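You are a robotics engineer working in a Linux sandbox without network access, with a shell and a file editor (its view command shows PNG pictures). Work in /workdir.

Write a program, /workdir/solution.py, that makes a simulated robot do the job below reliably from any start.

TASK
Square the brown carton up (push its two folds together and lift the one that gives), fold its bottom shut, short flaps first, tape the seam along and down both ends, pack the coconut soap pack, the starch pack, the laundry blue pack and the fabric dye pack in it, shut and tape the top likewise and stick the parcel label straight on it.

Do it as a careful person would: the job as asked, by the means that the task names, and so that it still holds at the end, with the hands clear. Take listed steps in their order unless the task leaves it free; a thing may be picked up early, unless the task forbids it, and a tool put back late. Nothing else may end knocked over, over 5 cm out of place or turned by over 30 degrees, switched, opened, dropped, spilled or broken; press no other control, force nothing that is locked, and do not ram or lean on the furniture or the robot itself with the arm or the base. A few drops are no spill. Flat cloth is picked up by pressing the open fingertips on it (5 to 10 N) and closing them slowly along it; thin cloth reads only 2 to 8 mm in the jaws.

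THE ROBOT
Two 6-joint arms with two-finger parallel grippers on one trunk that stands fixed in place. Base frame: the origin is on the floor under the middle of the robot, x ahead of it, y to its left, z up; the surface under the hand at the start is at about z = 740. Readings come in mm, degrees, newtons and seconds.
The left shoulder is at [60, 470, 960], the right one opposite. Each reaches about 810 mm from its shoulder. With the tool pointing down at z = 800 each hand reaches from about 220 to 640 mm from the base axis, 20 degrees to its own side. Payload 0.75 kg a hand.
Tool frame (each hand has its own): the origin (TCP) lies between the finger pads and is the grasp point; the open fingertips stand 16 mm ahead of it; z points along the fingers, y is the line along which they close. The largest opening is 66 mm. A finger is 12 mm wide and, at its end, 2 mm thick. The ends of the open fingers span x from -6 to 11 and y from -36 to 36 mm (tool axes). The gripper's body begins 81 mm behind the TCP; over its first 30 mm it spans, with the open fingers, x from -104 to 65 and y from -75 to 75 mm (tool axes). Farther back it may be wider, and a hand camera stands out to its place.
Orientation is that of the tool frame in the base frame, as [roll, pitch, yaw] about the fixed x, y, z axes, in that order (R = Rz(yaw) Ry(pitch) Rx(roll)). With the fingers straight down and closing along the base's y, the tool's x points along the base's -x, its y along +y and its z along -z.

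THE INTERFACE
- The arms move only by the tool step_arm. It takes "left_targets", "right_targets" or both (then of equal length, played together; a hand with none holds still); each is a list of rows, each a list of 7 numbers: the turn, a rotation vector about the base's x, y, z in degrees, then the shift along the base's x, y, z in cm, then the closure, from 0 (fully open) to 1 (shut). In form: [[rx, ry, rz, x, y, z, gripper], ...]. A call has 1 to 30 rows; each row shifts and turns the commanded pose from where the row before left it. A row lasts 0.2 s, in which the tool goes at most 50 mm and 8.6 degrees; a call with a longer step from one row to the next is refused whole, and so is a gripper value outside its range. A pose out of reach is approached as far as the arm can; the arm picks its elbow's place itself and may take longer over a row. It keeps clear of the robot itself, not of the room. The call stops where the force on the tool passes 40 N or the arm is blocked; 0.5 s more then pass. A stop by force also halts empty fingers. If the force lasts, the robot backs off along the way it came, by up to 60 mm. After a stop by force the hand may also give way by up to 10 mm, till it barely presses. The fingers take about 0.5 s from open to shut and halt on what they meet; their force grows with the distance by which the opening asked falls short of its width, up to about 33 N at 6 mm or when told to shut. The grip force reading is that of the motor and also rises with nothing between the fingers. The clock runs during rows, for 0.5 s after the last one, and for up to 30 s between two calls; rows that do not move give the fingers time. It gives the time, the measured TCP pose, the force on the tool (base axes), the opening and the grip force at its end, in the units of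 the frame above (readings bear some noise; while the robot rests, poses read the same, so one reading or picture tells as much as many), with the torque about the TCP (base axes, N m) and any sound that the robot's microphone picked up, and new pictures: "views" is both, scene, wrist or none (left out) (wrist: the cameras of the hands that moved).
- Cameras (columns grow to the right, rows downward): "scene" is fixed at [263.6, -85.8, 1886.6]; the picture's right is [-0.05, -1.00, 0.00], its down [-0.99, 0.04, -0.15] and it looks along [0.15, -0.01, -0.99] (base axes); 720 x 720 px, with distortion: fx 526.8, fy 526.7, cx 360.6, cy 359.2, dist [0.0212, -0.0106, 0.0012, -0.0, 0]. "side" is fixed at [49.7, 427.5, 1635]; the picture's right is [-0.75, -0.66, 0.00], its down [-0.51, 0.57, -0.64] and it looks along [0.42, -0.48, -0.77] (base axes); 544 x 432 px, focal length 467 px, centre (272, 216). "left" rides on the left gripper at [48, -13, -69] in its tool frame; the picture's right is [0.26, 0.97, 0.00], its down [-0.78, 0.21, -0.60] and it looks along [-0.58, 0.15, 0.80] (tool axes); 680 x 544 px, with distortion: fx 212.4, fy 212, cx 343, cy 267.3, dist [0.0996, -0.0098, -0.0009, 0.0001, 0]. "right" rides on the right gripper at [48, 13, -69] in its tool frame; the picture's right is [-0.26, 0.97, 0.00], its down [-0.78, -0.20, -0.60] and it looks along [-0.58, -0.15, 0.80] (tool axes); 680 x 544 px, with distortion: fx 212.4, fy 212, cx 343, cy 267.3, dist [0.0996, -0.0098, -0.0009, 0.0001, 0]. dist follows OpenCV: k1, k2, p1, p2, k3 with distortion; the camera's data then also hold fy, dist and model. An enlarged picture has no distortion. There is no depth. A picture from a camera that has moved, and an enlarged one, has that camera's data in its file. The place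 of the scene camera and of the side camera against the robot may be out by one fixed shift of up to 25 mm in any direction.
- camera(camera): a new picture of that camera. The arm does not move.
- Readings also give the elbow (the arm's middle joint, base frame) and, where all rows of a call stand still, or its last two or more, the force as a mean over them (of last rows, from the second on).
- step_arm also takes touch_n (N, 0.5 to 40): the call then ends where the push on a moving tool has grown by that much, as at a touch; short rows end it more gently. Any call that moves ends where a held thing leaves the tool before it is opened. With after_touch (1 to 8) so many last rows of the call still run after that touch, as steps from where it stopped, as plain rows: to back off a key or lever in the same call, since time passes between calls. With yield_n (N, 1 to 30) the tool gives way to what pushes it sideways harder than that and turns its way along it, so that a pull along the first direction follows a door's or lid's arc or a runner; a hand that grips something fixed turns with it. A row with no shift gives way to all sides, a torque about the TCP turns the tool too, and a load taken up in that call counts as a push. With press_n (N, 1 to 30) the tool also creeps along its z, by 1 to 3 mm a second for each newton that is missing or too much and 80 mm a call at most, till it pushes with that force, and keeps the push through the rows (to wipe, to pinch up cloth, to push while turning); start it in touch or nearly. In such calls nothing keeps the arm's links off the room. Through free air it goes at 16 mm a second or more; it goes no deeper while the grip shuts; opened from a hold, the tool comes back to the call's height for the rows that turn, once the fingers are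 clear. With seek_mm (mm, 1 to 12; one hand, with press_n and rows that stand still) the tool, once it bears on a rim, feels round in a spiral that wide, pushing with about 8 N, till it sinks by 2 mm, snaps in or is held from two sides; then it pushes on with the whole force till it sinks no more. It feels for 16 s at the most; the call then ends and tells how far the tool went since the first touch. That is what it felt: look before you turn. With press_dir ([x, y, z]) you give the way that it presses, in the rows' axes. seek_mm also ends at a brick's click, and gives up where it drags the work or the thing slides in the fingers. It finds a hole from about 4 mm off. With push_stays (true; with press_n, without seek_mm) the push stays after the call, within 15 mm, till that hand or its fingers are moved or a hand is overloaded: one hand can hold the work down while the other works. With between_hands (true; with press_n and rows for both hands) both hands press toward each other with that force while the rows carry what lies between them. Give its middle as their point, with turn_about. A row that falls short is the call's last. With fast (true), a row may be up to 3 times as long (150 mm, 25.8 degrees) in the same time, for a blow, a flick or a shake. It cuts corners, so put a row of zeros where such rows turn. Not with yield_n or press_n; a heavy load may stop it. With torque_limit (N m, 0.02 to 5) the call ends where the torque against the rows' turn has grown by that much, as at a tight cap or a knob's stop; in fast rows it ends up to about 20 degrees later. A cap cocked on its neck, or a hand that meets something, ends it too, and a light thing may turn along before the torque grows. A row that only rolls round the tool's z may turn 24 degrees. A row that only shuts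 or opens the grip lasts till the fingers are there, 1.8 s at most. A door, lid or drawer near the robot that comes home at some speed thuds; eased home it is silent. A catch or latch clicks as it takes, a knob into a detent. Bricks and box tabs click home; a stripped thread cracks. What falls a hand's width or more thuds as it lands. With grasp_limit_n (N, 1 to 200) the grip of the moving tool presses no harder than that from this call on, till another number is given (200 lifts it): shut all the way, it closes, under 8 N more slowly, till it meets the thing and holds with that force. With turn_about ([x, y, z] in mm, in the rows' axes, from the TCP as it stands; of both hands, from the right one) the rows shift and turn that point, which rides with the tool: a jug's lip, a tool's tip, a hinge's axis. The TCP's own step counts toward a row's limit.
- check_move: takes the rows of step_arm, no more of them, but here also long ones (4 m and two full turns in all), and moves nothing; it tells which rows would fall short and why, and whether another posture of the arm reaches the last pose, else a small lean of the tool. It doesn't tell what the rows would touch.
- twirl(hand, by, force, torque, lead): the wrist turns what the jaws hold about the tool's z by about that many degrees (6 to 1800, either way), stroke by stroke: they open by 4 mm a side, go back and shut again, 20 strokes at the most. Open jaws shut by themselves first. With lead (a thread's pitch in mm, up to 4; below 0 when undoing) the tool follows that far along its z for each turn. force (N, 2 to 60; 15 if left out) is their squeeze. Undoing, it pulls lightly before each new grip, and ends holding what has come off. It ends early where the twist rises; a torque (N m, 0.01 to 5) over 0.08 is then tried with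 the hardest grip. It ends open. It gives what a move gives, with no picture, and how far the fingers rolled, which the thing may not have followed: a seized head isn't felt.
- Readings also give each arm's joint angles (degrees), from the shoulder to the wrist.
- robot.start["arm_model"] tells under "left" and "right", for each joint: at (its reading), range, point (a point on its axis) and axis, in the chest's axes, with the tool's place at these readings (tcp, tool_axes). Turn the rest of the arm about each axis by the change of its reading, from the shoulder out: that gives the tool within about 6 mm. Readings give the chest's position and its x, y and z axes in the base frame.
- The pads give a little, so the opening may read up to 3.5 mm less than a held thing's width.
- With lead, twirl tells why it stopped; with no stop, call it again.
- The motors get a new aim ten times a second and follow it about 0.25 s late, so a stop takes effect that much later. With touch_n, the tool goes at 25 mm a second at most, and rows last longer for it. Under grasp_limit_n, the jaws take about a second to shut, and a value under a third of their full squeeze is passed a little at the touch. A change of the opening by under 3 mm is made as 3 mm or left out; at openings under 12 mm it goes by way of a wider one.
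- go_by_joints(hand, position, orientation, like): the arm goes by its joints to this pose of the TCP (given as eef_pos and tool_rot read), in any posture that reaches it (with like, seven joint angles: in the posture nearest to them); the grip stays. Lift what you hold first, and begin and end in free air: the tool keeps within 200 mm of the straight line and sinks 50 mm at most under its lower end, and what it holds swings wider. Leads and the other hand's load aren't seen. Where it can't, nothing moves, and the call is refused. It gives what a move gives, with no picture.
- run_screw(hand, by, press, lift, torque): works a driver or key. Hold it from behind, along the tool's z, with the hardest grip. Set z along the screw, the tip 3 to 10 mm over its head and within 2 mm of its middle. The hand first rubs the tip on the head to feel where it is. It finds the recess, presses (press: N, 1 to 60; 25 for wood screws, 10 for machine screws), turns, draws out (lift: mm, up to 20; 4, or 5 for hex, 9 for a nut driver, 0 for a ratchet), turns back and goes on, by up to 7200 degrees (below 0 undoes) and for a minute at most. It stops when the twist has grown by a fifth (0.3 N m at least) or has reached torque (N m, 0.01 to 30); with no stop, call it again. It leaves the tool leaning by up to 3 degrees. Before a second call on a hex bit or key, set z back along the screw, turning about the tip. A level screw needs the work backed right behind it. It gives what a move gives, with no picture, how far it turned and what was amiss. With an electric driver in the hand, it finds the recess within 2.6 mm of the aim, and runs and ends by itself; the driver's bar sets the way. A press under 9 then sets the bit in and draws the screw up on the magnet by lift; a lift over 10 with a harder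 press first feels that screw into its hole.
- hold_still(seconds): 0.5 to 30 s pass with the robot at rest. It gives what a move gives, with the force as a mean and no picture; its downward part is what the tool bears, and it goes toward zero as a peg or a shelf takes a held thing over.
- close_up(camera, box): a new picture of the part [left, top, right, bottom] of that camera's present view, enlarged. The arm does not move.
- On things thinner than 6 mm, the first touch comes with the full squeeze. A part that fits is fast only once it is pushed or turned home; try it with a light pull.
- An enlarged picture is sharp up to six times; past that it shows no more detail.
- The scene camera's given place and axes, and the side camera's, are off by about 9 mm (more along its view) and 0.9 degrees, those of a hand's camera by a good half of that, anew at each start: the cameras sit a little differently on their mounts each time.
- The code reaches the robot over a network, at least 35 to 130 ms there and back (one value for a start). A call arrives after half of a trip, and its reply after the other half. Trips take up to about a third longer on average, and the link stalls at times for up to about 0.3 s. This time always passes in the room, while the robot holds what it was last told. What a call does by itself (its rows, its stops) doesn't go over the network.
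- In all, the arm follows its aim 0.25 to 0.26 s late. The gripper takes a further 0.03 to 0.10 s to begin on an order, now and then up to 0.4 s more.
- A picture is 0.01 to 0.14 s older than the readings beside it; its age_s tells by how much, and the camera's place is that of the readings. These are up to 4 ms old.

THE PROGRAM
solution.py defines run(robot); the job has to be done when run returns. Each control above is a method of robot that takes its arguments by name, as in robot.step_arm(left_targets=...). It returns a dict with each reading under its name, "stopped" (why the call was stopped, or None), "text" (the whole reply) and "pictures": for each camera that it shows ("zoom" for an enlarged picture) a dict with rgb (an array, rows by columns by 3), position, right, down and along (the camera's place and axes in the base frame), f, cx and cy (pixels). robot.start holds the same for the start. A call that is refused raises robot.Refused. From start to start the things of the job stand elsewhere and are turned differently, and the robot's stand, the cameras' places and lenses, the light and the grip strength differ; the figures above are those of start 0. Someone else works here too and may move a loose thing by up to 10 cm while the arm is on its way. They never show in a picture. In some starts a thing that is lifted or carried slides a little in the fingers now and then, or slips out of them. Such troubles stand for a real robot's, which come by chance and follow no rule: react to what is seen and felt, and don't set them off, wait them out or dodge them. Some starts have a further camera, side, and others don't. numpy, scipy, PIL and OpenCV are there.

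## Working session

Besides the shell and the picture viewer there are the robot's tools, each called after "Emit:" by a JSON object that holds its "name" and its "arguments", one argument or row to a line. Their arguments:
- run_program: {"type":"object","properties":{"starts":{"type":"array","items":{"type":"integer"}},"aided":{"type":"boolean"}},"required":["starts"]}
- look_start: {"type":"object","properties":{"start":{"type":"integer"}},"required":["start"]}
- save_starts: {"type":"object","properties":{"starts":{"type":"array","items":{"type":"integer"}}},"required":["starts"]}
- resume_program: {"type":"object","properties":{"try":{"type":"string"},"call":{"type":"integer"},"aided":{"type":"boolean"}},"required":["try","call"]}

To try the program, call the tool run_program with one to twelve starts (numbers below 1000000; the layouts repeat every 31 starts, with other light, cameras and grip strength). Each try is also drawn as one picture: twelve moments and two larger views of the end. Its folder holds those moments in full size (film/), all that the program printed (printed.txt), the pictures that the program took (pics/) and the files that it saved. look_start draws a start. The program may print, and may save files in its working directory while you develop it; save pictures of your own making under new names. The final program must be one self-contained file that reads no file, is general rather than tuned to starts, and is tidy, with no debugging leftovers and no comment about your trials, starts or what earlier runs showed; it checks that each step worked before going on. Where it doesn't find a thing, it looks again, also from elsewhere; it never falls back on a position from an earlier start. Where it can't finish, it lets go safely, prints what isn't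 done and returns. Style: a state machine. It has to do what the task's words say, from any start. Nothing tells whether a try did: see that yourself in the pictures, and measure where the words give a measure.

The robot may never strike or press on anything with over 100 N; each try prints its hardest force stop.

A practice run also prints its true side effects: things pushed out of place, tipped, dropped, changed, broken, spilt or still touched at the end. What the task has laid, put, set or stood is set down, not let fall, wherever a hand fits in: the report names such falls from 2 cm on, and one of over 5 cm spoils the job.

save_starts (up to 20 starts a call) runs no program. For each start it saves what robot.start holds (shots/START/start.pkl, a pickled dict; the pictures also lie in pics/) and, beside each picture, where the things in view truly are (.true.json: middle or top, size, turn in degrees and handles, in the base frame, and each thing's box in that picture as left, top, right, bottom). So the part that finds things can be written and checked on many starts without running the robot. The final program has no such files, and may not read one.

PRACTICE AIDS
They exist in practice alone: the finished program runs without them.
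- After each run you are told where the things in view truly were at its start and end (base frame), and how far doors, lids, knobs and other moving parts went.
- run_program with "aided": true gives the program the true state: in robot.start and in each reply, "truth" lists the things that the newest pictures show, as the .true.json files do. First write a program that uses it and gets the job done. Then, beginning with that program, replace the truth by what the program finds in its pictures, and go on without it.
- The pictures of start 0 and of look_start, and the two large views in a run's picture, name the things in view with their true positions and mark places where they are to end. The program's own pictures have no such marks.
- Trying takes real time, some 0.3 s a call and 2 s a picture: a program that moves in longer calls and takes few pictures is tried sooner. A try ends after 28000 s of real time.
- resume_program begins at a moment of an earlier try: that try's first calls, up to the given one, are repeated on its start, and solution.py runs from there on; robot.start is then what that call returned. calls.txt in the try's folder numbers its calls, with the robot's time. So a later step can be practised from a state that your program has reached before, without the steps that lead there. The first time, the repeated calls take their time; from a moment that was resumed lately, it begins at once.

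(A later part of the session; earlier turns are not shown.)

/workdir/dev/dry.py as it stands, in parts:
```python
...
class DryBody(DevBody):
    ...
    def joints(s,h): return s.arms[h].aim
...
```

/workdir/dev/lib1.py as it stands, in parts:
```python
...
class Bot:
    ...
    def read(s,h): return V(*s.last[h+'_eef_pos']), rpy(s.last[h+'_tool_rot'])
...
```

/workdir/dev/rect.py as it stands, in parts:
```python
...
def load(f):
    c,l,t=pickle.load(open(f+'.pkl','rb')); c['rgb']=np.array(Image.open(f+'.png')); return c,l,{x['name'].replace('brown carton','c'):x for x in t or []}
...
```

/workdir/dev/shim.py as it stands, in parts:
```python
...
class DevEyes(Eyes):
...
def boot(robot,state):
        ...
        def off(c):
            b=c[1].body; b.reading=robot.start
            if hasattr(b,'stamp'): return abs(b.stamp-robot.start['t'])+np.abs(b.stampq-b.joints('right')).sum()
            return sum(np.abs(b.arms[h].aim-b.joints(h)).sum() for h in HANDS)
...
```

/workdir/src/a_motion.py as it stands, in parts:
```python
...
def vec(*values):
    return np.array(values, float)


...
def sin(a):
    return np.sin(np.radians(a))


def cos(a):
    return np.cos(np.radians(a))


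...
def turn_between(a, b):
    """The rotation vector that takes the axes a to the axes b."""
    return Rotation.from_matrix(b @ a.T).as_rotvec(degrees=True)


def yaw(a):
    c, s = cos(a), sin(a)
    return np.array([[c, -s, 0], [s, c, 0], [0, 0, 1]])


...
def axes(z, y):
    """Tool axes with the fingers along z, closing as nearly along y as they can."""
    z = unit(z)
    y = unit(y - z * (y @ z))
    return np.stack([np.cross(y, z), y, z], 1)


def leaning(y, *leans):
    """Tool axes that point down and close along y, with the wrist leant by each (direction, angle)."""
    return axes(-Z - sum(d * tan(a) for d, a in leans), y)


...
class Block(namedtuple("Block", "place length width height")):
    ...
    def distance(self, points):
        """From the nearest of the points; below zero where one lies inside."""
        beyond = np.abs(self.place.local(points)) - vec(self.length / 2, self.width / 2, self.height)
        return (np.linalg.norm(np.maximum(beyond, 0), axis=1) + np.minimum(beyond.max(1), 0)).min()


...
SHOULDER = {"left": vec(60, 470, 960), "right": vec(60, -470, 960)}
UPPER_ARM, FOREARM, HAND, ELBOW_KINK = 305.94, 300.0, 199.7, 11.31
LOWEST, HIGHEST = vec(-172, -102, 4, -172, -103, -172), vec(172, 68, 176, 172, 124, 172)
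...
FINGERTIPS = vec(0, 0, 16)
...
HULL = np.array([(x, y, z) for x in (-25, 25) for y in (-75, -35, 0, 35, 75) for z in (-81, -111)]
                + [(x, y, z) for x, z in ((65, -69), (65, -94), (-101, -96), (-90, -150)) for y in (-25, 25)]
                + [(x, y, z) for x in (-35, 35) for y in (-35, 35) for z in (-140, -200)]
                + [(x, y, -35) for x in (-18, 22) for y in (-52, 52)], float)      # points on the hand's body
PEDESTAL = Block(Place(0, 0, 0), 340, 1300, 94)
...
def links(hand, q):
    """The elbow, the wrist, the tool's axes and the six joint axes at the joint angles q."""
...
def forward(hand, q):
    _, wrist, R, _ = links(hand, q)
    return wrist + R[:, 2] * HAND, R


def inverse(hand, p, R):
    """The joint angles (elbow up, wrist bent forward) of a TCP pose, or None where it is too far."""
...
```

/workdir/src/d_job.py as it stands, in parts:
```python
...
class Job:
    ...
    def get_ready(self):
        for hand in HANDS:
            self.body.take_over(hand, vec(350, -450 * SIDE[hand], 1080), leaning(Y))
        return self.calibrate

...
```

```bash
cd /workdir && cat dev/shim.py dev/dry.py dev/fake.py dev/off.py dev/x1.py mk.py
```

```text
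# ================= dev shim
import pickle, re, time, base64, io, traceback
from PIL import Image
np.set_printoptions(precision=1,suppress=True,linewidth=160)
DRY=False
def log(*a):
    s=re.sub(r'\[ ','[',re.sub(r'  +',' ',' '.join(str(x) for x in a)))
    if DRY: DRYLOG.append(s); return
    with open('log.txt','a') as f: print(s,file=f)
GL=globals()
def light(t):
    try: return ('T',t.name,[type(c.cell_contents).__name__ for c in t.model.__closure__ or []])
    except Exception: return None
THINGS={}
def remember(f):
    def g(*a,**k):
        t=f(*a,**k); THINGS[id(t)]=(f.__name__,a,k,t); return t
    g.__name__=f.__name__; return g
for _n in ('lying','standing','lying_pack','flat_label','held_label'): GL[_n]=remember(GL[_n])
class Pk(pickle.Pickler):
    def persistent_id(s,o):
        if isinstance(o,Thing): return ('thing',)+THINGS[id(o)][:3] if id(o) in THINGS else ('name',[k for k,v in GL.items() if v is o][0])
        if isinstance(o,type) and GL.get(o.__name__) is o: return ('name',o.__name__)
class Upk(pickle.Unpickler):
    def persistent_load(s,n): return GL[n[1]] if n[0]=='name' else GL[n[1]](*n[2],**n[3])
def dumps(o): f=io.BytesIO(); Pk(f).dump(o); return f.getvalue()
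def brief(r): return {k:v for k,v in r.items() if k.startswith(('left_','right_')) or k=='t'}
class DevBody(Body):
    n=0; truth={}; job=None; quiet=False; cur=''
    def __getstate__(s): return {k:v for k,v in s.__dict__.items() if k not in('robot','reading','states')}
    def call(s,control,**a):
        r=Body.call(s,control,**a); s.n+=1; s.take(r)
        odd={k:v for k,v in r.items() if not k.startswith(('left_','right_','chest','stops so')) and 'allow a turn' not in k and k not in('t','text','pictures','truth') and v}
        if odd: log(f'  NOTE#{s.n}',str(odd)[:200])
        return r
    def take(s,r):
        if r.get('truth'): s.truth={**s.truth,**{t['name'].replace('brown carton','c').replace('blue tape ',''):dict(t,n=s.n) for t in r['truth']}}
    def mark(s,name):
        if DRY: return
        if not hasattr(s,'states'): s.states={}
        s.cur=name; s.stamp=s.reading['t']; s.stampq=s.joints('right'); s.states[s.n]=(name,dumps(s.job)); pickle.dump(s.states,open('states.pkl','wb')); log(f'== {name} @{s.n} t{s.reading["t"]:.0f}')
    def play(s,paths):
        try: Body.play(s,paths)
        finally:
            if not DRY and not s.quiet and len(next(iter(paths.values())))>1: log(f"#{s.n}",*[f"{h[0]} p{s.pose(h)[0].round().astype(int)} e{s.miss(h).round().astype(int)} F{vec(*s.reading[h+'_contact_force']).round().astype(int)} g{s.opening(h):.0f}" for h in paths if np.linalg.norm(s.miss(h))>0 ])
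        if not DRY and not s.quiet and s.cur in TRACE: TRACE[s.cur](s.job)
    def grip(s,h,c,**k):
        t=s.reading['t']; w=Body.grip(s,h,c,**k); log(f"#{s.n} grip {h[0]} {c:.2f} -> {w} F{s.reading[h+'_gripper_force']} {s.reading['t']-t:.1f}s"); return w
    def swing(s,*a,**k):
        was=s.quiet; s.quiet=True
        try: Body.swing(s,*a,**k)
        finally: s.quiet=was
    def snap(s,name,P=None,mm=260):
        if DRY: return
        e=s.job.eyes; was=e.keep; e.keep=False; v=e.look(['scene'],vec(400,-30,830) if P is None else P,mm)[0]; e.keep=was
        Image.fromarray(np.clip(v.rgb,0,255).astype('u1')).save(f'p{s.n:03d}_{name}.png'); s.tell()
    def flaps(s): return ' '.join(f"{k[2:].replace(' bottom','B').replace(' top','T').replace(' flap','').replace(' wall','W').replace('left','l').replace('right','r').replace('front','f').replace('back','b')}{v['now']:.0f}" for k,v in sorted(s.truth.items()) if 'now' in v and abs(v['now'])>4 and s.n-v['n']<4)
    def tell(s):
        t=s.truth
        if t: log('  T',s.flaps(),*[(n,[int(x) for x in t[n]['centre']],t[n].get('yaw'),t[n].get('tilt')) for n in ('c','gun') if n in t])
    def frame(s):
        t=s.truth; c=vec(*t['c']['centre']); t={k:v for k,v in t.items() if t['c']['n']-v['n']<3}
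        W=-unit(np.mean([x['axis'] for k,x in t.items() if k.endswith(' wall')],0))
        u=unit(np.mean([vec(*t['c '+k+' flap']['axis'])*g for k,g in (('front top',1),('front bottom',-1),('back top',-1),('back bottom',1)) if 'c '+k+' flap' in t],0))
        skew=np.mean([t[k]['now'] if 'left' in k or 'right' in k else 180-t[k]['now'] for k in t if k.endswith(' wall')])
        u=unit(u-W*(u@W)); return c,u,W,np.cross(u,W),skew
    def true_place(s,thing):
        t=s.truth
        if thing.name=='carton':
            if len(thing.usual)==1: return Place(*t['c']['centre'][:2],t['c']['yaw'])
            c,u,w,n,skew=s.frame(); return Place(*(c+n*76.75+u*75*cos(skew))[:2],wrap(atan2(u[1],u[0])+45,180)-45)
        if thing.name=='tape gun': return Place(*t['gun']['handles'][0][:2],t['gun']['yaw'])
        if thing.name=='label': return Place(*t['parcel label']['centre'][:2],t['parcel label']['yaw']+90)
        return Place(*t[thing.name]['centre'][:2],t[thing.name]['yaw'])
class DevEyes(Eyes):
    keep=True
    def __getstate__(s):
        d=dict(s.__dict__); d['scene']=dict(s.scene,rgb=s.scene['rgb'].shape); del d['overview']; return d
    def view(s,camera,picture):
        v=Eyes.view(s,camera,picture); b=s.body
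        if s.keep and not DRY and picture is not s.scene and s.greys:
            Image.fromarray(picture['rgb']).save(f'L{b.n:03d}_{camera}.png')
            with open('looks.pkl','ab') as f: pickle.dump((b.n,camera,{k:x for k,x in picture.items() if k!='rgb'},brief(b.reading),b.truth),f)
        return v
    def tell(s,tag,g):
        b=s.body; err=''
        try:
            T=b.true_place(g.thing)
            if hasattr(s,'gauge'): A,B=s.gauge; T=Place(*A.at(*B.local(T.centre)[:2])[:2],T.heading+A.heading-B.heading)
            err=f"err {T.local(g.place.centre)[:2]} {wrap(g.place.heading-T.heading,180):.1f}"+(' | '+b.flaps() if g.thing.name=='carton' else '')
        except Exception: pass
        log(f"  {tag}#{b.n} {g.thing.name[:7]} {g.place.centre[:2].round().astype(int)} {g.place.heading:.0f} {np.round(g.shape).astype(int) if len(g.shape) else ''} s{g.support:.2f} d{g.doubt:.1f}",err)
    def locate(s,*a):
        s.inner=True; g=Eyes.locate(s,*a); s.inner=False; s.tell('see',g); return g
    def refine(s,*a):
        g=Eyes.refine(s,*a)
        if not getattr(s,'inner',0): s.tell('conf',g)
        return g
    def calibrate(s,K,edges):
        r=Eyes.calibrate(s,K,edges); log(f'  cal {r[0]:.2f} n{len(edges)}',*[x for a in s.body.arms.values() for x in (a.offset,a.shift)],s.scene_error)
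        if s.body.truth: s.gauge=r[1],s.body.true_place(lying(2)); log('  gauge',(s.gauge[0].centre-s.gauge[1].centre)[:2],round(s.gauge[0].heading-s.gauge[1].heading,1))
        return r
    def gun_in_hand(s,hold):
        r=Eyes.gun_in_hand(s,hold); b=s.body; tr=''
        if 'gun' in b.truth and b.truth['gun']['n']==b.n:
            t=b.truth['gun']; p,R=b.pose('right'); p=p-R@b.arms['right'].point; H=R.T@(vec(*t['handles'][0])-p); d=R.T@(vec(*t['centre'])-vec(*t['handles'][0]))
            tr=f"true {H} {atan2(d[2],d[0]):.1f} side {atan2(d[1],np.hypot(d[0],d[2]))+10.5:.1f}"
        log(f'  inhand#{b.n}',r and f"{r[0]} {atan2(r[1][2,0],r[1][0,0]):.1f} side {90-np.degrees(np.arccos(r[1][1,0])):.1f}",tr); return r
Body_,Eyes_=Body,Eyes
def boot(robot,state):
    if state:
        def off(c):
            b=c[1].body; b.reading=robot.start
            if hasattr(b,'stamp'): return abs(b.stamp-robot.start['t'])+np.abs(b.stampq-b.joints('right')).sum()
            return sum(np.abs(b.arms[h].aim-b.joints(h)).sum() for h in HANDS)
        Arm.load=[]; name,job=min([(n,Upk(io.BytesIO(d)).load()) for n,d in state],key=off); b=job.body; b.robot=robot; b.reading=robot.start; e=job.eyes
        e.scene['rgb']=np.zeros(e.scene['rgb'],'u1'); e.overview=e.view('scene',e.scene)
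        if not hasattr(job,'done'):
            job.done=set(STEPS[:3] +STEPS[3:3+len(job.packed)] if job.face=='top' else STEPS[:2]); job.gun_home=job.seen['tape gun'].place; job.gun_handled=True; job.taping=False
            for a in b.arms.values(): a.load=[]; a.adrift=False
        return job,name
    job=DevJob.__new__(DevJob); b=DevBody(robot); b.job=job; b.take(robot.start); e=DevEyes(b)
    GL['Body'],GL['Eyes']=lambda r:b,lambda x:e
    try: job.__init__(robot)
    finally: GL['Body'],GL['Eyes']=Body_,Eyes_
    return job,'get_ready'
class Stop(Exception): pass
def drive(robot,state,until=None,first=None):
    job,name=boot(robot,state); b=job.body
    def marked(f):
        def g(self,*a):
            b.mark(f.__name__ if not a else f'{f.__name__}:{a[0].__name__}')
            if until and until(self,f.__name__): raise Stop
            try: return f(self,*a)
            except Trouble as e:
                log('TROUBLE',f.__name__,e); b.snap('trouble',mm=330); raise
        g.__name__=f.__name__; return g
    for n in STATES: setattr(DevJob,n,marked(getattr(DevJob,n)))
    name=first or name
    try: work(job,job.recover(getattr(job,name[8:])) if name.startswith('recover:') else getattr(job,name))
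    except Stop: pass
    except Exception: log('CRASH',traceback.format_exc()[-600:])
    b.mark('end'); log('UNDONE',[x for x in STEPS if x not in job.done]); b.snap('end',mm=200); return job
STATES='get_ready calibrate survey size_up make_room square stand_up fold_short_flaps fold_long_flaps fetch_gun hold_flaps start_tape round_edge shift_hold tape_seam tape_far_end cut_tape clear_seam lay_gun_down tidy_gun check_seam turn_over spread_flaps fetch_pack stow_pack fetch_label lay_label press_label recover give_up'.split()
STATE=None; TRACE={}
def gunlog(job,tag='',look=True):
    b=job.body
    if look: e=job.eyes; e.keep=False; v=e.look(['scene'],job.carton.at(z=150),230)[0]; e.keep=True; Image.fromarray(np.clip(v.rgb,0,255).astype('u1')).save(f'g{b.n:03d}.png')
    g=b.truth['gun']; K=b.true_place(standing('top',0,0)); top=SEAM_HEIGHT[job.face]
    H,C=K.local(vec(*g['handles'][0])),K.local(vec(*g['centre'])); d=C-H; T=atan2(d[0],-d[2])-10.5
    r=H+vec(235*sin(T)-33*cos(T),d[1]*2.5,-235*cos(T)-33*sin(T)-top)
    p,R=b.pose('right'); A=job.carton.local(p)-Z*top; gx=R@job.gun_axes[:,0]
    log('  G',tag,'true',r.round(),round(T),'arm',A.round(),round(atan2(gx@job.carton.u,-gx[2])),'K',job.carton.local(K.centre)[:2].round(),round(K.heading-job.carton.heading),'g',b.opening('right'),'side',round(atan2(d[1],np.hypot(d[0],d[2]))),'tip',round(atan2(b.frame()[2]@K.u,abs(b.frame()[2][2])),1))
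"""dry run of all motions for all layouts: reach, joint margins, arm-arm clearance, hand-carton clearance"""
import sys; sys.path.insert(0,'.')
import mk
exec(mk.build(sys.argv[1])); DRY=True; DRYLOG=[]
def segd(a,b,c,d):
    t=np.linspace(0,1,9)[:,None]; P=a+(b-a)*t; Q=c+(d-c)*t; return np.linalg.norm(P[:,None]-Q[None],axis=2).min()
def caps(b,h,q):
    a=b.arms[h]; e,w,R,_=links(h,q); p=w+R[:,2]*HAND; T=lambda *v:p+R@vec(*v)
    C=[(T(0,0,10),T(0,0,-40),10),(T(0,-25,-70),T(0,25,-70),22),(T(0,-58,-100),T(0,58,-100),19),(T(0,0,-110),w,35),(T(-88,0,-115),T(-50,0,-130),22),(T(50,0,-80),T(50,0,-85),17),(w,e,30)]
    if a.weight>4:
        G=R@b.job.gun_axes; g=lambda *v:p+G@(vec(*v)-GUN_GRIP); C+=[(g(-50,0,0),g(65,0,0),20),(g(137,27,0),g(137,27,0),58),(g(235,-33,-15),g(235,-33,15),13)]
    return C
def pts(b,h):
    a=b.arms[h]; p,R=forward(h,a.aim); o=(1-a.grip)*33; P=[]
    if b.held and h=='left': o=b.held[1]/2
    for s in (0,.25,.5,.75): P+=[(x,y*(o+2+37*s),16-97*s) for x in (-6-24*s,11+24*s) for y in (1,-1)]
    P+=[(x,y,z) for x in (-25,0,25) for y in (-75,-40,0,40,75) for z in (-81,-111)]+[(x,y,z) for x,z in ((65,-69),(65,-94),(-101,-96),(-75,-108),(-104,-130),(-90,-150)) for y in (-25,0,25)]+[(x,y,z) for x in (-35,35) for y in (-35,35) for z in (-140,-170,-200)]
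    P=p+np.array(P)@R.T
    if a.weight>4:
        G=R@b.job.gun_axes; P=np.r_[P,[p+G@(vec(x+r*cos(k),y+r*sin(k),z)-GUN_GRIP) for x,y,r in ((137,27,53),(235,-33,12),(-55,0,11)) for k in range(0,360,45) for z in (-27,27)]]
    if b.held and h=='left':
        (l,w,t),B=b.held[0],b.held[2]; P=np.r_[P,[p+R[:,2]*16+R@B@vec(x*l/2,y*w/2,z) for x in (-1,0,1) for y in (-1,1) for z in (PACK_BITE,PACK_BITE-t)]]
    return P
def panels(face,short,long):
    top=SEAM_HEIGHT[face]; L=[]
    for s in (1,-1):
        L+=[(vec(s*111.7,-77,0),Y*154,Z*(top-7)),(vec(-112,s*76.7,0),X*224,Z*(top-3.5)),(vec(s*111.7,-73,top-7),Y*146,76*vec(-s*sin(short),0,cos(short))),(vec(-108,s*76.7,top-3.5),X*216,76*vec(0,-s*sin(long),cos(long)))]
    return L
def clear(P,K,pan):
    Q=np.stack([(P-K.centre)@K.u,(P-K.centre)@K.n,P[:,2]-TABLE],1); m=999
    for o,a,b in pan:
        d=Q-o; m=min(m,np.linalg.norm(d-np.clip(d@a/(a@a),0,1)[:,None]*a-np.clip(d@b/(b@b),0,1)[:,None]*b,axis=1).min()-1.7)
    return m
class DryBody(DevBody):
    held=None; pan=None; swinging=False
    def joints(s,h): return s.arms[h].aim
    def wait(s,t): s.t+=t
    def opening(s,h): return 22 if s.arms[h].weight else 0
    def grip(s,h,c,**k):
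        s.arms[h].grip=c; s.t+=1
        if s.cur.endswith('_pack'):
            size=PACKS[s.name][0]; R=s.aim(h)[1]; y=unit(R[:,1]); u=unit(np.cross(y,Z)); s.held=(size,size[1],R.T@np.stack([u,y,np.cross(u,y)],1)) if c==1 else None; return size[1]
        return {'stand_up':3,'fetch_gun':22,'make_room':22,'tidy_gun':22}.get(s.cur,50)
    def swing(s,*a,**k):
        s.swinging=True; Body_.swing(s,*a,**k); s.swinging=False
    def play(s,paths):
        N=len(next(iter(paths.values()))); s.t+=N*.2+.7; s.sounds=['rip','snap'] if s.cur=='cut_tape' and s.moves>1 else ['rip']; st=s.stat.setdefault(s.cur+s.job.face[0].upper(),dict(reach=0,q3=0,marg=999,q5=99,gap=999,low=999,box=999))
        for i in range(N):
            for h,P in paths.items():
                a=s.arms[h]; a.aim,a.grip,a.push=P[i]; q=a.aim
                st['reach']=max(st['reach'],np.linalg.norm(links(h,q)[1]-SHOULDER[h])); st['marg']=min(st['marg'],(q-LOWEST).min(),(HIGHEST-q).min()); st['q5']=min(st['q5'],q[4]); st['q3']=max(st['q3'],q[2])
                if s.pan and (s.swinging and not s.stale() or s.cur in('fetch_pack','stow_pack','fetch_gun','clear_seam','lay_gun_down')):
                    c=clear(pts(s,h),s.K,s.pan)
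                    if c<st['box']: st['box']=c; s.where[s.cur]=(h,s.K.local(s.aim(h)[0]).round(),getattr(s,'name',''))
            if i%3==0 or i==N-1:
                A,B=[caps(s,h,s.arms[h].aim) for h in HANDS]
                if len(paths)>1 or 'tape' in s.cur or s.cur in('round_edge','shift_hold') or 'label' in s.cur: st['gap']=min(st['gap'],min(segd(a,b,c,d)-r-r2 for a,b,r in A for c,d,r2 in B))
                st['low']=min(st['low'],*[p[2]-r-(TABLE if p[0]-r>175 else 834) for a,b,r in A[2:7]+B[2:7] for p in (a,b)])
    def mark(s,n): s.cur=n; s.moves=0
    def move(s,*a,**k): s.moves+=1; Body_.move(s,*a,**k)
    def stale(s): return s.moves>0 and s.cur in('turn_over','fold_long_flaps','fold_short_flaps','spread_flaps','cut_tape')
S0=pickle.load(open('shots/0/start.pkl','rb'))
class DryEyes:
    def __init__(s,b,L):
        s.b=b; s.L=L; s.lenses={}
        for h in HANDS:
            R=Rotation.from_euler('xyz',S0[h+'_tool_rot'],degrees=True).as_matrix(); s.lenses[h]=R.T@(S0['pictures'][h]['position']-S0[h+'_eef_pos']),R.T@axes_of(S0['pictures'][h])
    def look(s,cams,*a): s.b.pics+=len(cams); return [namedtuple('V','camera evidence')(c,lambda *a:-np.ones(3)) for c in cams]
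    def sight_flat(s,v,K): return namedtuple('E','view')(v)
    def calibrate(s,K,e): return .5,K
    def refine(s,views,thing,place,shape,*a): return Sighting(thing,place,shape,.1,1)
    def gun_in_hand(s,hold): G=pitch(-TWIST)@hold[1] if s.b.cur=='fetch_gun' else hold[1]; return G@-GUN_GRIP,G
    def locate(s,views,things,near,reach,turns):
        b=s.b; t=things[0]; L=s.L; shape=np.array(t.usual)
        if t.name=='carton':
            if len(shape)==1: P=Place(*L['c']) if shape[0]<5 else near.moved(-5)
            else:
                P=b.job.station.moved(turned=TURN if shape[1]>40 else 0); b.K=P; b.pan=panels(b.job.face,shape[2],shape[1])
        elif t.name=='tape gun': P=b.job.gun_aside if b.cur=='make_room' or b.cur=='fetch_gun' and b.job.face=='bottom' else Place(*L['gun']).moved(-93.7,-17.3)
        elif t.name=='label': P=near if b.cur in('lay_label','press_label') else Place(*L['lab'][:2],L['lab'][2]+90)
        else: b.name=t.name; P=Place(*L['packs'][t.name.split()[-2]])
        return Sighting(t,P,shape,.1,1)
FIRST='calibrate'; SHOW=None; TURN=4; TWIST=5
LAY=pickle.load(open('dev/layouts.pkl','rb')); USE=range(31)
if len(sys.argv)>2: exec(sys.argv[2])
ALL={}
for i in USE:
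    L=LAY[i]; b=DryBody.__new__(DryBody); b.arms={h:Arm(h) for h in HANDS}; b.t=0; b.stat={}; b.where={}; b.sounds=[]; b.pics=0; e=DryEyes(b,L); GL['Body'],GL['Eyes']=lambda r:b,lambda x:e; job=b.job=DevJob(None); GL['Body']=Body_
    for h,a in b.arms.items(): a.aim=a.solve(vec(350,-450*SIDE[h],1080),leaning(Y))
    step=getattr(job,FIRST)
    try:
        while step: b.mark(step.__name__); b.cur=step.__name__; step=step()
    except Trouble as e: print(i,b.cur,job.face,getattr(b,'name',''),e)
    if SHOW: print(i,eval(SHOW),end=' | ')
    for k,v in b.stat.items():
        A=ALL.setdefault(k,{})
        for n,x in v.items():
            if n not in A or (x>A[n][0] if n in('reach','q3') else x<A[n][0]): A[n]=(x,i,b.where.get(k[:-1]))
print('t',b.t,'pics',b.pics)
for k,v in ALL.items(): print(k,*[f'{n} {x:.0f}({i})' for n,(x,i,w) in v.items() if x<999],v['box'][2] if v['box'][0]<15 else '')
"""smoke test of solution.py with a kinematic robot and a scripted, rendered world: python3 dev/fake.py [start]"""
import sys,os,json,glob
st=int(sys.argv[1]) if len(sys.argv)>1 else 15
W='/workdir'; exec(open(W+'/solution.py').read()); LAY=pickle.load(open(W+'/dev/layouts.pkl','rb'))[st]
os.makedirs('/tmp/fake',exist_ok=True); os.chdir('/tmp/fake'); [os.remove(f) for f in glob.glob('*')]
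Rot=Rotation; WORLD={}; PAINT={BROWN:(170,125,80),BLUE:(40,80,170),GREEN:(120,170,120),YELLOW:(200,180,60),RED:(180,50,50),WHITE:(250,250,250),None:(60,60,60)}
class Robot:
    class Refused(Exception): pass
    def __init__(s):
        s.start=pickle.load(open(f'{W}/shots/{st}/start.pkl','rb')); s.start.pop('truth',0)
        s.P={h:(np.array(s.start[h+'_eef_pos']),Rot.from_euler('xyz',s.start[h+'_tool_rot'],degrees=True).as_matrix()) for h in HANDS}; s.t=0
        s.lens={h:(s.P[h][1].T@(s.start['pictures'][h]['position']-s.P[h][0]),s.P[h][1].T@axes_of(s.start['pictures'][h])) for h in HANDS}
        for p in s.start['pictures'].values(): p['rgb']=np.full_like(p['rgb'],150)
    def rep(s,pics={}):
        r=dict(t=s.t,stopped=None,text='',pictures=pics,heard='rip' if CUR[0] in('start_tape','tape_far_end') else 'snap' if CUR[0]=='cut_tape' else None)
        for h,(p,R) in s.P.items():
            q=inverse(h,p,R); w={'stand_up':3,'fetch_pack':48,'stow_pack':48,'fetch_label':0,'lay_label':0}.get(CUR[0],22)
            r.update({h+'_eef_pos':list(p),h+'_tool_rot':list(Rot.from_matrix(R).as_euler('xyz',degrees=True)),h+'_joint angles':list(np.insert(q+sag(h,q),2,0)),h+'_contact_force':[0,0,0],h+'_wrist_torque':[0,0,0],h+'_grip_width':w,h+'_gripper_force':0})
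        return r
    def go_by_joints(s,hand,position,orientation,like=None): s.P[hand]=np.array(position),Rot.from_euler('xyz',orientation,degrees=True).as_matrix(); return s.rep()
    def step_arm(s,left_targets=None,right_targets=None,**k):
        json.dumps([left_targets,right_targets,k])
        for h,rows in (('left',left_targets),('right',right_targets)):
            for r in rows or []:
                assert np.linalg.norm(r[:3])<=8.6 and np.linalg.norm(r[3:6])<=5 and 0<=r[6]<=1 and len(rows)<=30
                p,R=s.P[h]; s.P[h]=p+np.array(r[3:6])*10,Rot.from_rotvec(r[:3],degrees=True).as_matrix()@R
        s.t+=.2*len(left_targets or right_targets)+.6; return s.rep()
    def hold_still(s,seconds): s.t+=seconds; return s.rep()
    def draw(s,c):
        c['rgb']=np.full(c['rgb'].shape,150,'u1'); v=View('',c,c['position'],axes_of(c))
        for parts in WORLD.values():
            for col,V in parts:
                V=(V[:,None]+(V-V[:,None])*vec(0,.25,.5)[:,None,None,None]).reshape(-1,3); V=V[v.rays(V)[1]>10]
                if len(V)>2: cv2.fillConvexPoly(c['rgb'],cv2.convexHull((v.project(V)*8).astype(np.int32)),PAINT[col],shift=3)
        return c
    def camera(s,camera):
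        c=dict(s.start['pictures'][camera]); c.pop('dist',0)
        if camera in HANDS:
            q=inverse(camera,*s.P[camera]); p,R=forward(camera,q+sag(camera,q)); c['position']=p+R@s.lens[camera][0]; c['right'],c['down'],c['along']=(R@s.lens[camera][1]).T
        return s.rep({camera:s.draw(c)})
    def close_up(s,camera,box):
        json.dumps(box); c=dict(s.start['pictures'][camera]); k=720/(box[2]-box[0]); c.pop('dist',0); c.pop('fy',0)
        c.update(f=c['f']*k,cx=(c['cx']-box[0])*k,cy=(c['cy']-box[1])*k,rgb=np.zeros((720,720,3))); return s.rep({'zoom':s.draw(c)})
CUR=['']; _mark=DevBody.mark
def mark(s,n): CUR[0]=n; _mark(s,n)
DevBody.mark=mark; _find=Job.find; _check=Job.check_gun
def find(s,things,near,*a):
    t=things[0]; shape=np.array(t.usual)
    if t.name=='carton': P=(Place(*LAY['c']) if shape[0]<5 else near.moved(-5)) if len(shape)==1 else s.station.moved(turned=4 if shape[1]>40 else 0)
    elif t.name=='tape gun': P=s.gun_aside if CUR[0]=='make_room' or CUR[0]=='fetch_gun' and s.face=='bottom' else Place(*LAY['gun']).moved(-93.7,-17.3)
    elif t.name=='label': P=near if CUR[0] in('lay_label','press_label') else Place(*LAY['lab'][:2],LAY['lab'][2]+90)
    else: P=Place(*LAY['packs'][t.name.split()[-2]])
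    if CUR[0]=='stow_pack': n=s.next_pack(); WORLD[n]=lying_pack(n).model(P.moved(*PACKING[n][:2]),[])
    WORLD[t.name]=t.model(P,shape); return _find(s,things,near,*a)
def check(s):
    p,R=s.body.pose('right'); p=p-R@s.body.arms['right'].point; G=R@s.gun_axes; WORLD['tape gun']=tape_gun(p-G@GUN_GRIP,G); _check(s); del WORLD['tape gun']
Job.find=find; Job.check_gun=check
t0=time.time(); run(Robot()); L=open('log.txt').read().splitlines()
print(*[l[:150] for l in L if l.startswith(('TROU','CRASH')) or len(sys.argv)>2 and l.startswith((' see',' conf',' cal',' inh'))],sep='\n'); print(*L[-8:],sep='\n'); print('cpu',time.time()-t0)
"""offline helpers"""
import sys; sys.path.insert(0,'.')
import mk; exec(mk.build('dev/x1.py'))
import json,glob,time
def T(t): return {x['name'].replace('brown carton','c').replace('blue tape ',''):x for x in t or []}
def shot(i):
    S=pickle.load(open(f'shots/{i}/start.pkl','rb')); t={}
    for f in glob.glob(f'shots/{i}/pics/*.true.json'): t.update(T(json.load(open(f))['things']))
    return S,t
def draw(view,parts=None,edges=(),k=1):
    im=np.clip(view.rgb*(150/view.grey),0,255); im=(im*(.55+.45*view.free[...,None])+(1-view.free[...,None])*[0,0,50]).astype('u1'); im=cv2.resize(im,None,fx=k,fy=k)
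    P=lambda q:tuple(int(v) for v in np.clip((q+.5)*k,-9,9999))
    if parts:
        V=np.concatenate([p for _,p in parts])
        for c in {c for c,_ in parts if c}:
            for q in view.project(between(V,*view.outline(parts,c,6))): cv2.circle(im,P(q),1,(255,0,0),-1)
    for e in edges:
        if e.view is view:
            for q in e.target: cv2.circle(im,P(q),1,(0,255,0),-1)
    return im
def sheet(ims,cols,w,f='v/a.png'):
    ims=[cv2.resize(m,(w,w*m.shape[0]//m.shape[1]),interpolation=cv2.INTER_AREA) for m in ims]; h=max(m.shape[0] for m in ims)
    o=np.zeros((h*-(-len(ims)//cols),w*cols,3),'u1')
    for i,m in enumerate(ims): o[i//cols*h:i//cols*h+len(m),i%cols*w:i%cols*w+w]=m
    Image.fromarray(o).save(f)
class Run:
    """the looks of a run, replayed: Run(dir).views(n...) with the job as pickled before call n"""
    def __init__(s,d):
        s.d=d if d.startswith('/') else f'runs/{d}'; s.L={}; s.states=pickle.load(open(s.d+'/states.pkl','rb'))
        with open(s.d+'/looks.pkl','rb') as f:
            while f.peek(1): x=pickle.load(f); s.L[x[0]]=x
    def job(s,n):
        k=max(k for k in s.states if k<=n); j=Upk(io.BytesIO(s.states[k][1])).load(); j.eyes.keep=False; j.eyes.scene['rgb']=np.zeros(j.eyes.scene['rgb'],'u1'); return j
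    def views(s,*ns,job=None):
        j=s.j=job or s.job(ns[0]); V=[]
        for n in ns:
            _,cam,pic,reading,truth=s.L[n]; j.body.reading=reading; j.body.truth=truth; j.body.n=n
            V.append(j.eyes.view(cam,dict(pic,rgb=np.array(Image.open(f'{s.d}/L{n:03d}_{cam}.png')))))
        return V
def log(*a): print(*a)
DevEyes.tell=lambda *a:0
class DevJob(Job): pass
def run(robot): drive(robot,STATE)
"""mk.py exp.py [run call]...: builds solution.py from src + shim + experiment (+ saved states for resumes)"""
import sys,pickle,base64,glob,os,zlib
def build(exp): return ''.join(open(f).read() for f in sorted(glob.glob('src/*.py'))+['dev/shim.py'])+open(exp).read()
if __name__=='__main__':
    src=build(sys.argv[1]); A=sys.argv[2:]
    if A:
        st=[pickle.load(open((f'runs/{r}' if os.path.isdir(f'runs/{r}') else glob.glob(f'runs/{r}*')[0])+'/states.pkl','rb'))[int(c)] for r,c in zip(A[::2],A[1::2])]
        src+=f"import zlib\nSTATE=pickle.loads(zlib.decompress(base64.b64decode({base64.b64encode(zlib.compress(pickle.dumps(st)))!r})))\n"
    open('solution.py','w').write(src)
```

```bash
cd /workdir && time python3 dev/dry.py dev/x1.py "SHOW='(job.folds.near,job.folds.back,(job.gun_aside.centre-job.gun_home.centre)[:2].round())'" 2>&1 | tail -40
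```

```text
size_upB reach 473(0) q3 111(0) marg 38(0) q5 80(0) gap 551(0) low 303(0) 
squareB reach 599(18) q3 150(25) marg 10(1) q5 14(25) gap 213(2) low 49(15) 
stand_upB reach 570(7) q3 132(11) marg 7(11) q5 21(11) gap 441(28) low 11(22) 
fold_short_flapsB reach 592(9) q3 124(9) marg 24(9) q5 41(14) gap -4(9) low 164(9) box 3(9) ('right', array([111.,  37., 197.]), 'fabric dye pack')
fold_long_flapsB reach 603(14) q3 124(9) marg 14(14) q5 31(9) gap 23(14) low 210(9) box 37(1) 
fetch_gunB reach 538(30) q3 145(17) marg 2(11) q5 12(17) low 89(6) box 24(25) 
hold_flapsB reach 509(0) q3 106(14) marg 38(0) q5 30(9) low 199(0) box 41(9) 
start_tapeB reach 581(9) q3 108(17) marg 8(11) q5 43(0) gap 88(1) low 199(0) box -0(1) ('right', array([106., -30., 168.]), 'fabric dye pack')
round_edgeB reach 566(9) q3 86(0) marg 39(9) q5 37(0) gap 38(18) low 199(0) 
shift_holdB reach 495(0) q3 106(9) marg 39(0) q5 26(9) gap 38(18) low 202(14) 
tape_seamB reach 529(9) q3 87(0) marg 50(9) q5 37(0) gap 18(1) low 211(0) 
tape_far_endB reach 575(9) q3 83(0) marg 22(9) q5 45(18) gap 12(9) low 139(9) 
cut_tapeB reach 555(9) q3 77(0) marg 26(9) q5 58(8) gap 36(0) low 149(8) 
clear_seamB reach 579(9) q3 107(8) marg 29(9) q5 44(0) low 189(18) box -2(14) ('right', array([ 73.,  -0., 149.]), 'fabric dye pack')
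lay_gun_downB reach 577(25) q3 135(19) marg 2(11) q5 12(19) low 87(6) box 3(1) ('right', array([236., -57., 277.]), 'fabric dye pack')
tidy_gunB reach 490(30) q3 129(19) marg 14(11) q5 39(19) low 216(28) box 59(25) 
check_seamB reach 482(30) q3 124(9) marg 32(0) q5 77(0) gap 477(25) low 285(9) box 180(27) 
turn_overB reach 576(0) q3 132(0) marg 8(0) q5 38(9) gap 151(0) low 61(9) box 48(14) 
turn_overT reach 563(0) q3 130(0) marg 8(0) q5 35(9) gap 152(14) low 60(14) 
spread_flapsT reach 579(9) q3 124(9) marg 23(9) q5 19(9) gap 51(20) low 158(1) box 29(9) 
fetch_packT reach 602(18) q3 142(26) marg 4(24) q5 14(21) low 59(0) box 19(0) 
stow_packT reach 599(18) q3 124(26) marg 10(0) q5 31(9) gap 449(9) low 83(20) box 0(0) ('left', array([-48., -30.,  50.]), 'laundry blue pack')
fold_short_flapsT reach 596(9) q3 124(9) marg 16(9) q5 46(14) gap 1(9) low 105(20) box 26(14) 
fold_long_flapsT reach 585(9) q3 124(9) marg 10(9) q5 21(9) gap 23(0) low 137(0) box 49(20) 
fetch_gunT reach 538(30) q3 135(19) marg 2(11) q5 12(19) low 89(6) box 37(25) 
hold_flapsT reach 488(0) q3 107(14) marg 32(0) q5 25(9) low 125(20) box 50(9) 
start_tapeT reach 551(9) q3 97(19) marg 8(11) q5 40(9) gap 98(1) low 125(20) box 7(1) ('right', array([106., -30., 168.]), 'fabric dye pack')
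round_edgeT reach 536(9) q3 93(0) marg 37(9) q5 26(0) gap 38(14) low 125(20) 
shift_holdT reach 480(0) q3 112(9) marg 32(0) q5 13(9) gap 38(20) low 128(8) 
tape_seamT reach 493(9) q3 98(0) marg 49(9) q5 24(0) gap 18(1) low 138(9) 
tape_far_endT reach 554(9) q3 96(0) marg 20(9) q5 29(0) gap 12(1) low 73(8) 
cut_tapeT reach 537(9) q3 91(0) marg 23(9) q5 51(0) gap 36(9) low 83(9) 
clear_seamT reach 547(9) q3 114(9) marg 28(9) q5 31(0) low 123(1) box -2(20) ('right', array([ 73.,   0., 149.]), 'fabric dye pack')
lay_gun_downT reach 546(25) q3 135(19) marg 2(11) q5 12(19) low 87(6) box 7(1) ('right', array([236., -57., 277.]), 'fabric dye pack')
tidy_gunT reach 490(30) q3 129(19) marg 14(11) q5 39(19) low 216(28) box 84(25) 
check_seamT reach 482(30) q3 124(9) marg 34(0) q5 79(0) gap 477(25) low 285(9) box 244(25) 
fetch_labelT reach 495(0) q3 172(6) marg 4(6) q5 21(6) gap 438(0) low 12(6) box 209(18) 
lay_labelT reach 575(0) q3 124(9) marg 13(9) q5 32(8) gap 17(9) low 46(8) box 66(21) 
press_labelT reach 546(0) q3 124(9) marg 24(0) q5 32(9) gap 323(1) low 153(1) box 24(9) 
make_roomB reach 473(7) q3 141(17) marg 35(17) q5 14(3) low 70(7) 
real	1m15.675s
user	1m15.234s
sys	0m0.087s
```

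```bash
cd /workdir && cat runs/056_start0/log.txt | cut -c1-260 | head -30; python3 - <<'E'
import pickle
L=pickle.load(open('dev/layouts.pkl','rb'))
for i in range(31): print(i,[round(x) for x in L[i]['lab']],[round(x) for x in L[i]['gun']],end=' | ')
E
```

```text
== get_ready @0 t0
== calibrate @2 t3
 see#4 carton [405 -47] -99 [2] s1.00 d0.2 err [-11.3 -4.1] -0.4 | bW178
 conf#24 carton [405 -46] -99 [2] s1.00 d0.2 err [-12.6 -4.1] -0.4 | bW178
 NOTE#38 {'right hand out of reach, approached as far as the arm can': "row 24 (row 24: the arm would meet the robot's body; short by 3.0 mm and 3.0 degrees)"}
TROUBLE calibrate a pose was out of reach
 T bW178 ('c', [407, -59, 742], -99.0, 0) ('gun', [468, -410, 769], -3.0, 0)
== recover:calibrate @39 t86
#40 r p[194 -374 1009] e[-1 -4 -1] F[1 3 -7] g66
== calibrate @40 t90
 see#42 carton [405 -47] -99 [2] s1.00 d0.2 err [-11.3 -4.1] -0.4 | bW178
 conf#62 carton [405 -46] -99 [2] s0.99 d0.2 err [-12.6 -4.1] -0.4 | bW178
 NOTE#76 {'right hand out of reach, approached as far as the arm can': "row 19 (row 19: the arm would meet the robot's body; short by 6.0 mm and 7.0 degrees)"}
TROUBLE calibrate a pose was out of reach
 T bW178 ('c', [407, -59, 742], -99.0, 0) ('gun', [468, -410, 769], -3.0, 0)
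== recover:calibrate @77 t169
#78 r p[201 -388 1008] e[-6 2 -2] F[3 -2 -7] g66
== calibrate @78 t173
 see#80 carton [405 -47] -99 [2] s1.00 d0.2 err [-11.4 -4.1] -0.4 | bW178
 conf#100 carton [405 -46] -99 [2] s0.99 d0.2 err [-12.6 -4.1] -0.4 | bW178
 NOTE#114 {'right hand out of reach, approached as far as the arm can': "row 18 (row 18: the arm would meet the robot's body; short by 6.0 mm and 7.0 degrees)"}
TROUBLE calibrate a pose was out of reach
 T bW178 ('c', [407, -59, 742], -99.0, 0) ('gun', [468, -410, 769], -3.0, 0)
== recover:calibrate @115 t252
#116 r p[199 -389 1010] e[-7 1 0] F[2 -2 -6] g66
== calibrate @116 t256
 see#118 carton [405 -47] -99 [2] s1.00 d0.2 err [-11.3 -4.1] -0.4 | bW178
 conf#138 carton [405 -46] -99 [2] s0.99 d0.2 err [-12.6 -4. ] -0.4 | bW178
 NOTE#152 {'right hand out of reach, approached as far as the arm can': "row 18 (row 18: the arm would meet the robot's body; short by 6.0 mm and 7.0 degrees)"}
TROUBLE calibrate a pose was out of reach
0 [483, -575, -115] [468, -410, -3] | 1 [486, -620, -89] [487, -410, 13] | 2 [526, -507, -119] [487, -321, -10] | 3 [451, -530, -75] [427, -338, -7] | 4 [420, -472, -90] [451, -314, 0] | 5 [483, -486, -70] [436, -279, 2] | 6 [380, -461, -112] [467, -304, -7] | 7 [477, -470, -85] [503, -311, 1] | 8 [378, -420, -84] [423, -245, 2] | 9 [411, -402, -83] [426, -200, -4] | 10 [420, -422, -90] [460, -262, 0] | 11 [420, -494, -68] [509, -294, 14] | 12 [459, -578, -97] [432, -403, 4] | 13 [391, -489, -90] [466, -344, -3] | 14 [420, -372, -90] [451, -215, 0] | 15 [420, -522, -90] [451, -364, 0] | 16 [371, -566, -100] [439, -420, 0] | 17 [448, -511, -88] [435, -351, -7] | 18 [532, -427, -95] [473, -254, 1] | 19 [484, -558, -89] [431, -407, -3] | 20 [427, -404, -76] [450, -210, -5] | 21 [396, -535, -100] [454, -350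, -4] | 22 [354, -454, -69] [472, -276, -2] | 23 [485, -436, -87] [436, -242, 3] | 24 [397, -621, -67] [455, -390, 7] | 25 [415, -413, -104] [450, -186, 0] | 26 [401, -515, -98] [436, -345, 8] | 27 [470, -422, -90] [501, -265, 0] | 28 [406, -469, -73] [495, -274, 14] | 29 [420, -472, -90] [447, -312, 0] | 30 [445, -459, -103] [517, -290, -4] | 
```

```bash
cd /workdir && python3 - <<'E'
import pickle
S=pickle.load(open('shots/0/start.pkl','rb'))
print(S['arm_model']['right'])
E
grep -h "out of reach" runs/*/log.txt runs/*/printed.txt 2>/dev/null | cut -c1-330 | sort | uniq -c | sort -rn | head -20
```

```text
{'at': [51.05, 12.44, 0.0, 76.48, -0.01, 91.76, 50.89], 'range': [[-175.0, 175.0], [-104.0, 70.0], [0.0, 0.0], [2.0, 178.0], [-175.0, 175.0], [-105.0, 126.0], [-175.0, 175.0]], 'point': [[60.0, -470.0, -48.1], [60.0, -470.0, 0.0], [60.0, -470.0, 0.0], [137.2, -374.5, 280.1], [262.9, -219.0, 283.9], [325.7, -141.2, 285.8], [325.0, -142.2, 181.1]], 'axis': [[0.0, 0.0, 1.0], [-0.7777, 0.6286, 0.0], [0.0, 0.0, 0.0], [-0.7777, 0.6286, 0.0], [0.6285, 0.7776, 0.0189], [-0.7777, 0.6286, -0.0002], [-0.0073, -0.0094, -0.9999]], 'slides': [False, False, False, False, False, False, False], 'tcp': [324.4, -143.1, 86.1], 'tool_axes': [[-1.0, -0.0019, 0.0065], [-0.002, 1.0, -0.0094], [-0.0065, -0.0094, -0.9999]]}
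      4 calibrate: a pose was out of reach
      4 TROUBLE calibrate a pose was out of reach
      1  NOTE#76 {'right hand out of reach, approached as far as the arm can': "row 19 (row 19: the arm would meet the robot's body; short by 6.0 mm and 7.0 degrees)"}
      1  NOTE#38 {'right hand out of reach, approached as far as the arm can': "row 24 (row 24: the arm would meet the robot's body; short by 3.0 mm and 3.0 degrees)"}
      1  NOTE#152 {'right hand out of reach, approached as far as the arm can': "row 18 (row 18: the arm would meet the robot's body; short by 6.0 mm and 7.0 degrees)"}
      1  NOTE#114 {'right hand out of reach, approached as far as the arm can': "row 18 (row 18: the arm would meet the robot's body; short by 6.0 mm and 7.0 degrees)"}
```

```bash
cd /workdir && cat > dev/x3.py <<'E'
class DevJob(Job): pass
def run(robot):
    job,_=boot(robot,None); b=job.body; job.get_ready()
    rng=np.random.default_rng(0); out=[]
    for n in range(420):
        while 1:
            p=vec(rng.uniform(230,400),rng.uniform(-640,-250),rng.uniform(800,960))
            if n%2: 
                h=rng.uniform(-30,90); dip=rng.uniform(30,60); R=axes(yaw(h)@vec(cos(dip),0,-sin(dip)),yaw(h)@vec(sin(dip),0,cos(dip)))
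            else: R=leaning(yaw(rng.uniform(0,360))@Y,(X,rng.uniform(-45,10)),(Y,rng.uniform(-30,30)))
            q=inverse('right',p,R)
            if q is not None and q[2]>135 and np.all(q>LOWEST) and np.all(q<HIGHEST) and q[4]>12: break
        q0=b.joints('right'); P=[b.arms['right'].command]+[forward('right',k) for k in np.linspace(q0,q,9)[1:]]
        rows=[[float(v) for v in (*turn_between(a[1],c[1]),*(c[0]-a[0])/10,0)] for a,c in zip(P,P[1:])]
        try: r=robot.check_move(right_targets=rows); t=r['text']
        except robot.Refused as e: t='REFUSED '+str(e)
        out.append((q,t))
    pickle.dump(out,open('checks.pkl','wb'))
E
python3 mk.py dev/x3.py
```

```text
(no output)
```

Emit:
{"name": "run_program", "arguments": {
  "starts": [6],
  "aided": true
}}

```text
start 6: the program ran to its end; ended at 24 s after 422 calls; force stops 0; side effects: none; picture: runs/060_start6/film.png
truly, at the start (base frame, mm): brown carton middle [423.0, 54.0, 742.0], turned -92.0 degrees; coconut soap pack middle [449.0, 403.0, 762.0], turned -6.0 degrees; brown carton inside top [378.0, 55.0, 818.0], turned -92.0 degrees; starch pack middle [441.0, 315.0, 761.0], turned -6.0 degrees; laundry blue pack middle [577.0, 390.0, 759.0], turned -6.0 degrees; fabric dye pack middle [568.0, 303.0, 758.0], turned -6.0 degrees; parcel label middle [380.0, -461.0, 815.0], turned -112.0 degrees; goods tray middle [509.0, 353.0, 745.0], turned -96.0 degrees; brown carton left wall middle [424.0, 89.0, 748.0], turned to 2.0 degrees (shut 90.0, open 0.0); brown carton left bottom flap middle [339.0, 91.0, 748.0], turned to 0.0 degrees (shut 90.0, open 0.0); brown carton back bottom flap middle [330.0, -93.0, 751.0], turned to 0.0 degrees (shut 90.0, open 0.0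); brown carton left top flap middle [509.0, 87.0, 748.0], turned to 0.0 degrees (shut 90.0, open 0.0); brown carton front bottom flap middle [334.0, 56.0, 742.0], turned to 0.0 degrees (shut 90.0, open 0.0); brown carton back wall middle [419.0, -96.0, 751.0], turned to 178.0 degrees (shut 90.0, open 0.0); brown carton front top flap middle [512.0, 51.0, 742.0], turned to 0.0 degrees (shut 90.0, open 0.0); brown carton back top flap middle [507.0, -99.0, 751.0], turned to 0.0 degrees (shut 90.0, open 0.0)
truly, at the end (base frame, mm): brown carton middle [423.0, 54.0, 742.0], turned -92.0 degrees; coconut soap pack middle [449.0, 403.0, 762.0], turned -6.0 degrees; brown carton inside top [378.0, 55.0, 818.0], turned -92.0 degrees; starch pack middle [441.0, 315.0, 761.0], turned -6.0 degrees; laundry blue pack middle [577.0, 390.0, 759.0], turned -6.0 degrees; fabric dye pack middle [568.0, 303.0, 758.0], turned -6.0 degrees; parcel label middle [380.0, -461.0, 815.0], turned -112.0 degrees; label feeder middle [404.0, -471.0, 777.0], turned -112.0 degrees; blue tape gun middle [467.0, -295.0, 769.0], turned -6.0 degrees; goods tray middle [509.0, 353.0, 745.0], turned -96.0 degrees; orange t-shirt middle [404.0, 684.0, 776.0], its own corners (two of the hem, then the upper outer ends) [[325.0, 680.0, 745.0], [397.0, 688.0, 745.0], [453.0, 586.0, 745.0], [349.0, 761.0, 745.0]], the middle of its top edge [488.0, 661.0, 749.0], 20% lying open; white wash basket middle [401.0, 675.0, 780.0], turned -90.0 degrees
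truly, parts that move: brown carton left wall turns from 90 (shut) to 0 (open) degrees: 2 at the start, 2 to 2 on the way, 2 at the end; brown carton left bottom flap turns from 90 (shut) to 0 (open) degrees: 0 at the start, 0 to 0 on the way, 0 at the end; brown carton back bottom flap turns from 90 (shut) to 0 (open) degrees: 0 at the start, 0 to 0 on the way, 0 at the end; brown carton left top flap turns from 90 (shut) to 0 (open) degrees: 0 at the start, 0 to 0 on the way, 0 at the end; brown carton front bottom flap turns from 90 (shut) to 0 (open) degrees: 0 at the start, 0 to 0 on the way, 0 at the end; brown carton back wall turns from 90 (shut) to 0 (open) degrees: 178 at the start, 178 to 178 on the way, 178 at the end; brown carton front top flap turns from 90 (shut) to 0 (open) degrees: 0 at the start, 0 to 0 on the way, 0 at the end; brown carton back top flap turns from 90 (shut) to 0 (open) degrees: 0 at the start, 0 to 0 on the way, 0 at the end
```

```bash
cd /workdir && python3 - <<'E'
exec(open('dev/off.py').read())
C=pickle.load(open('runs/060_start6/checks.pkl','rb'))
import collections,re
print(collections.Counter(re.sub(r'[\d.]+','#',t)[:150] for q,t in C).most_common(6))
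R_=[]
for q,t in C:
    bad='meet' in t or 'short' in t and 'no row' not in t.lower() and 'would fall short' in t
    e,w,R,_=links('right',q); p=w+R[:,2]*HAND
    H=p+HULL@R.T
    H=np.r_[H,[p+R@FINGERTIPS]]
    rad=np.linalg.norm((H-SHOULDER['right'])[:,:2],axis=1)
    R_.append((('meet' in t),q[2],np.linalg.norm(w-SHOULDER['right']),rad.min(),PEDESTAL.distance(H),q[4],q[1]))
A=np.array(R_); 
for lo in range(135,175,5):
    m=(A[:,1]>=lo)&(A[:,1]<lo+5); print(lo,m.sum(),A[m,0].sum())
print(A[A[:,0]>0][np.argsort(A[A[:,0]>0][:,1])][:25].round())
E
```

```text
[('every row is in reach', 383), ("right hand would fall short: row # (row #: the arm would meet the robot's body; short by # mm and # degrees; no clear posture reaches the last pose fr", 29), ("right hand would fall short: row #, # (row #: the arm would meet the robot's body; short by # mm and # degrees; no clear posture reaches the last pose", 5), ("right hand would fall short: row # (row #: the arm would meet the robot's body; short by # mm and # degrees; another posture of the arm reaches the la", 3)]
135 64 1.0
140 78 1.0
145 81 1.0
150 62 1.0
155 47 5.0
160 47 10.0
165 34 12.0
170 7 6.0
[[  1. 135. 285. 187.  -4.  51.  15.]
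 [  1. 142. 253. 162.   8.  38.  10.]
 [  1. 146. 234. 129. -15.  48.  13.]
 [  1. 152. 203. 134.   2.  45.   4.]
 [  1. 155. 188. 108.   1.  49.   5.]
 [  1. 156. 183. 104.   3.  39.   2.]
 [  1. 157. 179.  98.  46.  30.  -4.]
 [  1. 159. 169. 105.  -3.  46.  11.]
 [  1. 160. 165.  85. -15.  42.  11.]
 [  1. 160. 162.  70.  71.  33. -23.]
 [  1. 160. 161.  82. -30.  54.  15.]
 [  1. 161. 157.  78.  23.  58.  -3.]
 [  1. 161. 156.  75.   6.  44.  -1.]
 [  1. 161. 156. 108. -25.  53.  13.]
 [  1. 162. 156. 115.  -5.  54.  13.]
 [  1. 162. 155.  76. -30.  51.  17.]
 [  1. 163. 149.  66.  47.  47. -32.]
 [  1. 164. 145.  86.  22.  40. -12.]
 [  1. 164. 144.  88.  18.  21.  -9.]
 [  1. 165. 135.  87. -23.  45.  10.]
 [  1. 166. 132.  88.  -6.  56.  19.]
 [  1. 166. 131.  81.  27.  52. -21.]
 [  1. 166. 131.  85.  -3.  45.  -0.]
 [  1. 167. 129.  67.  36.  25. -32.]
 [  1. 167. 128.  90.  -2.  37.  -6.]]
```

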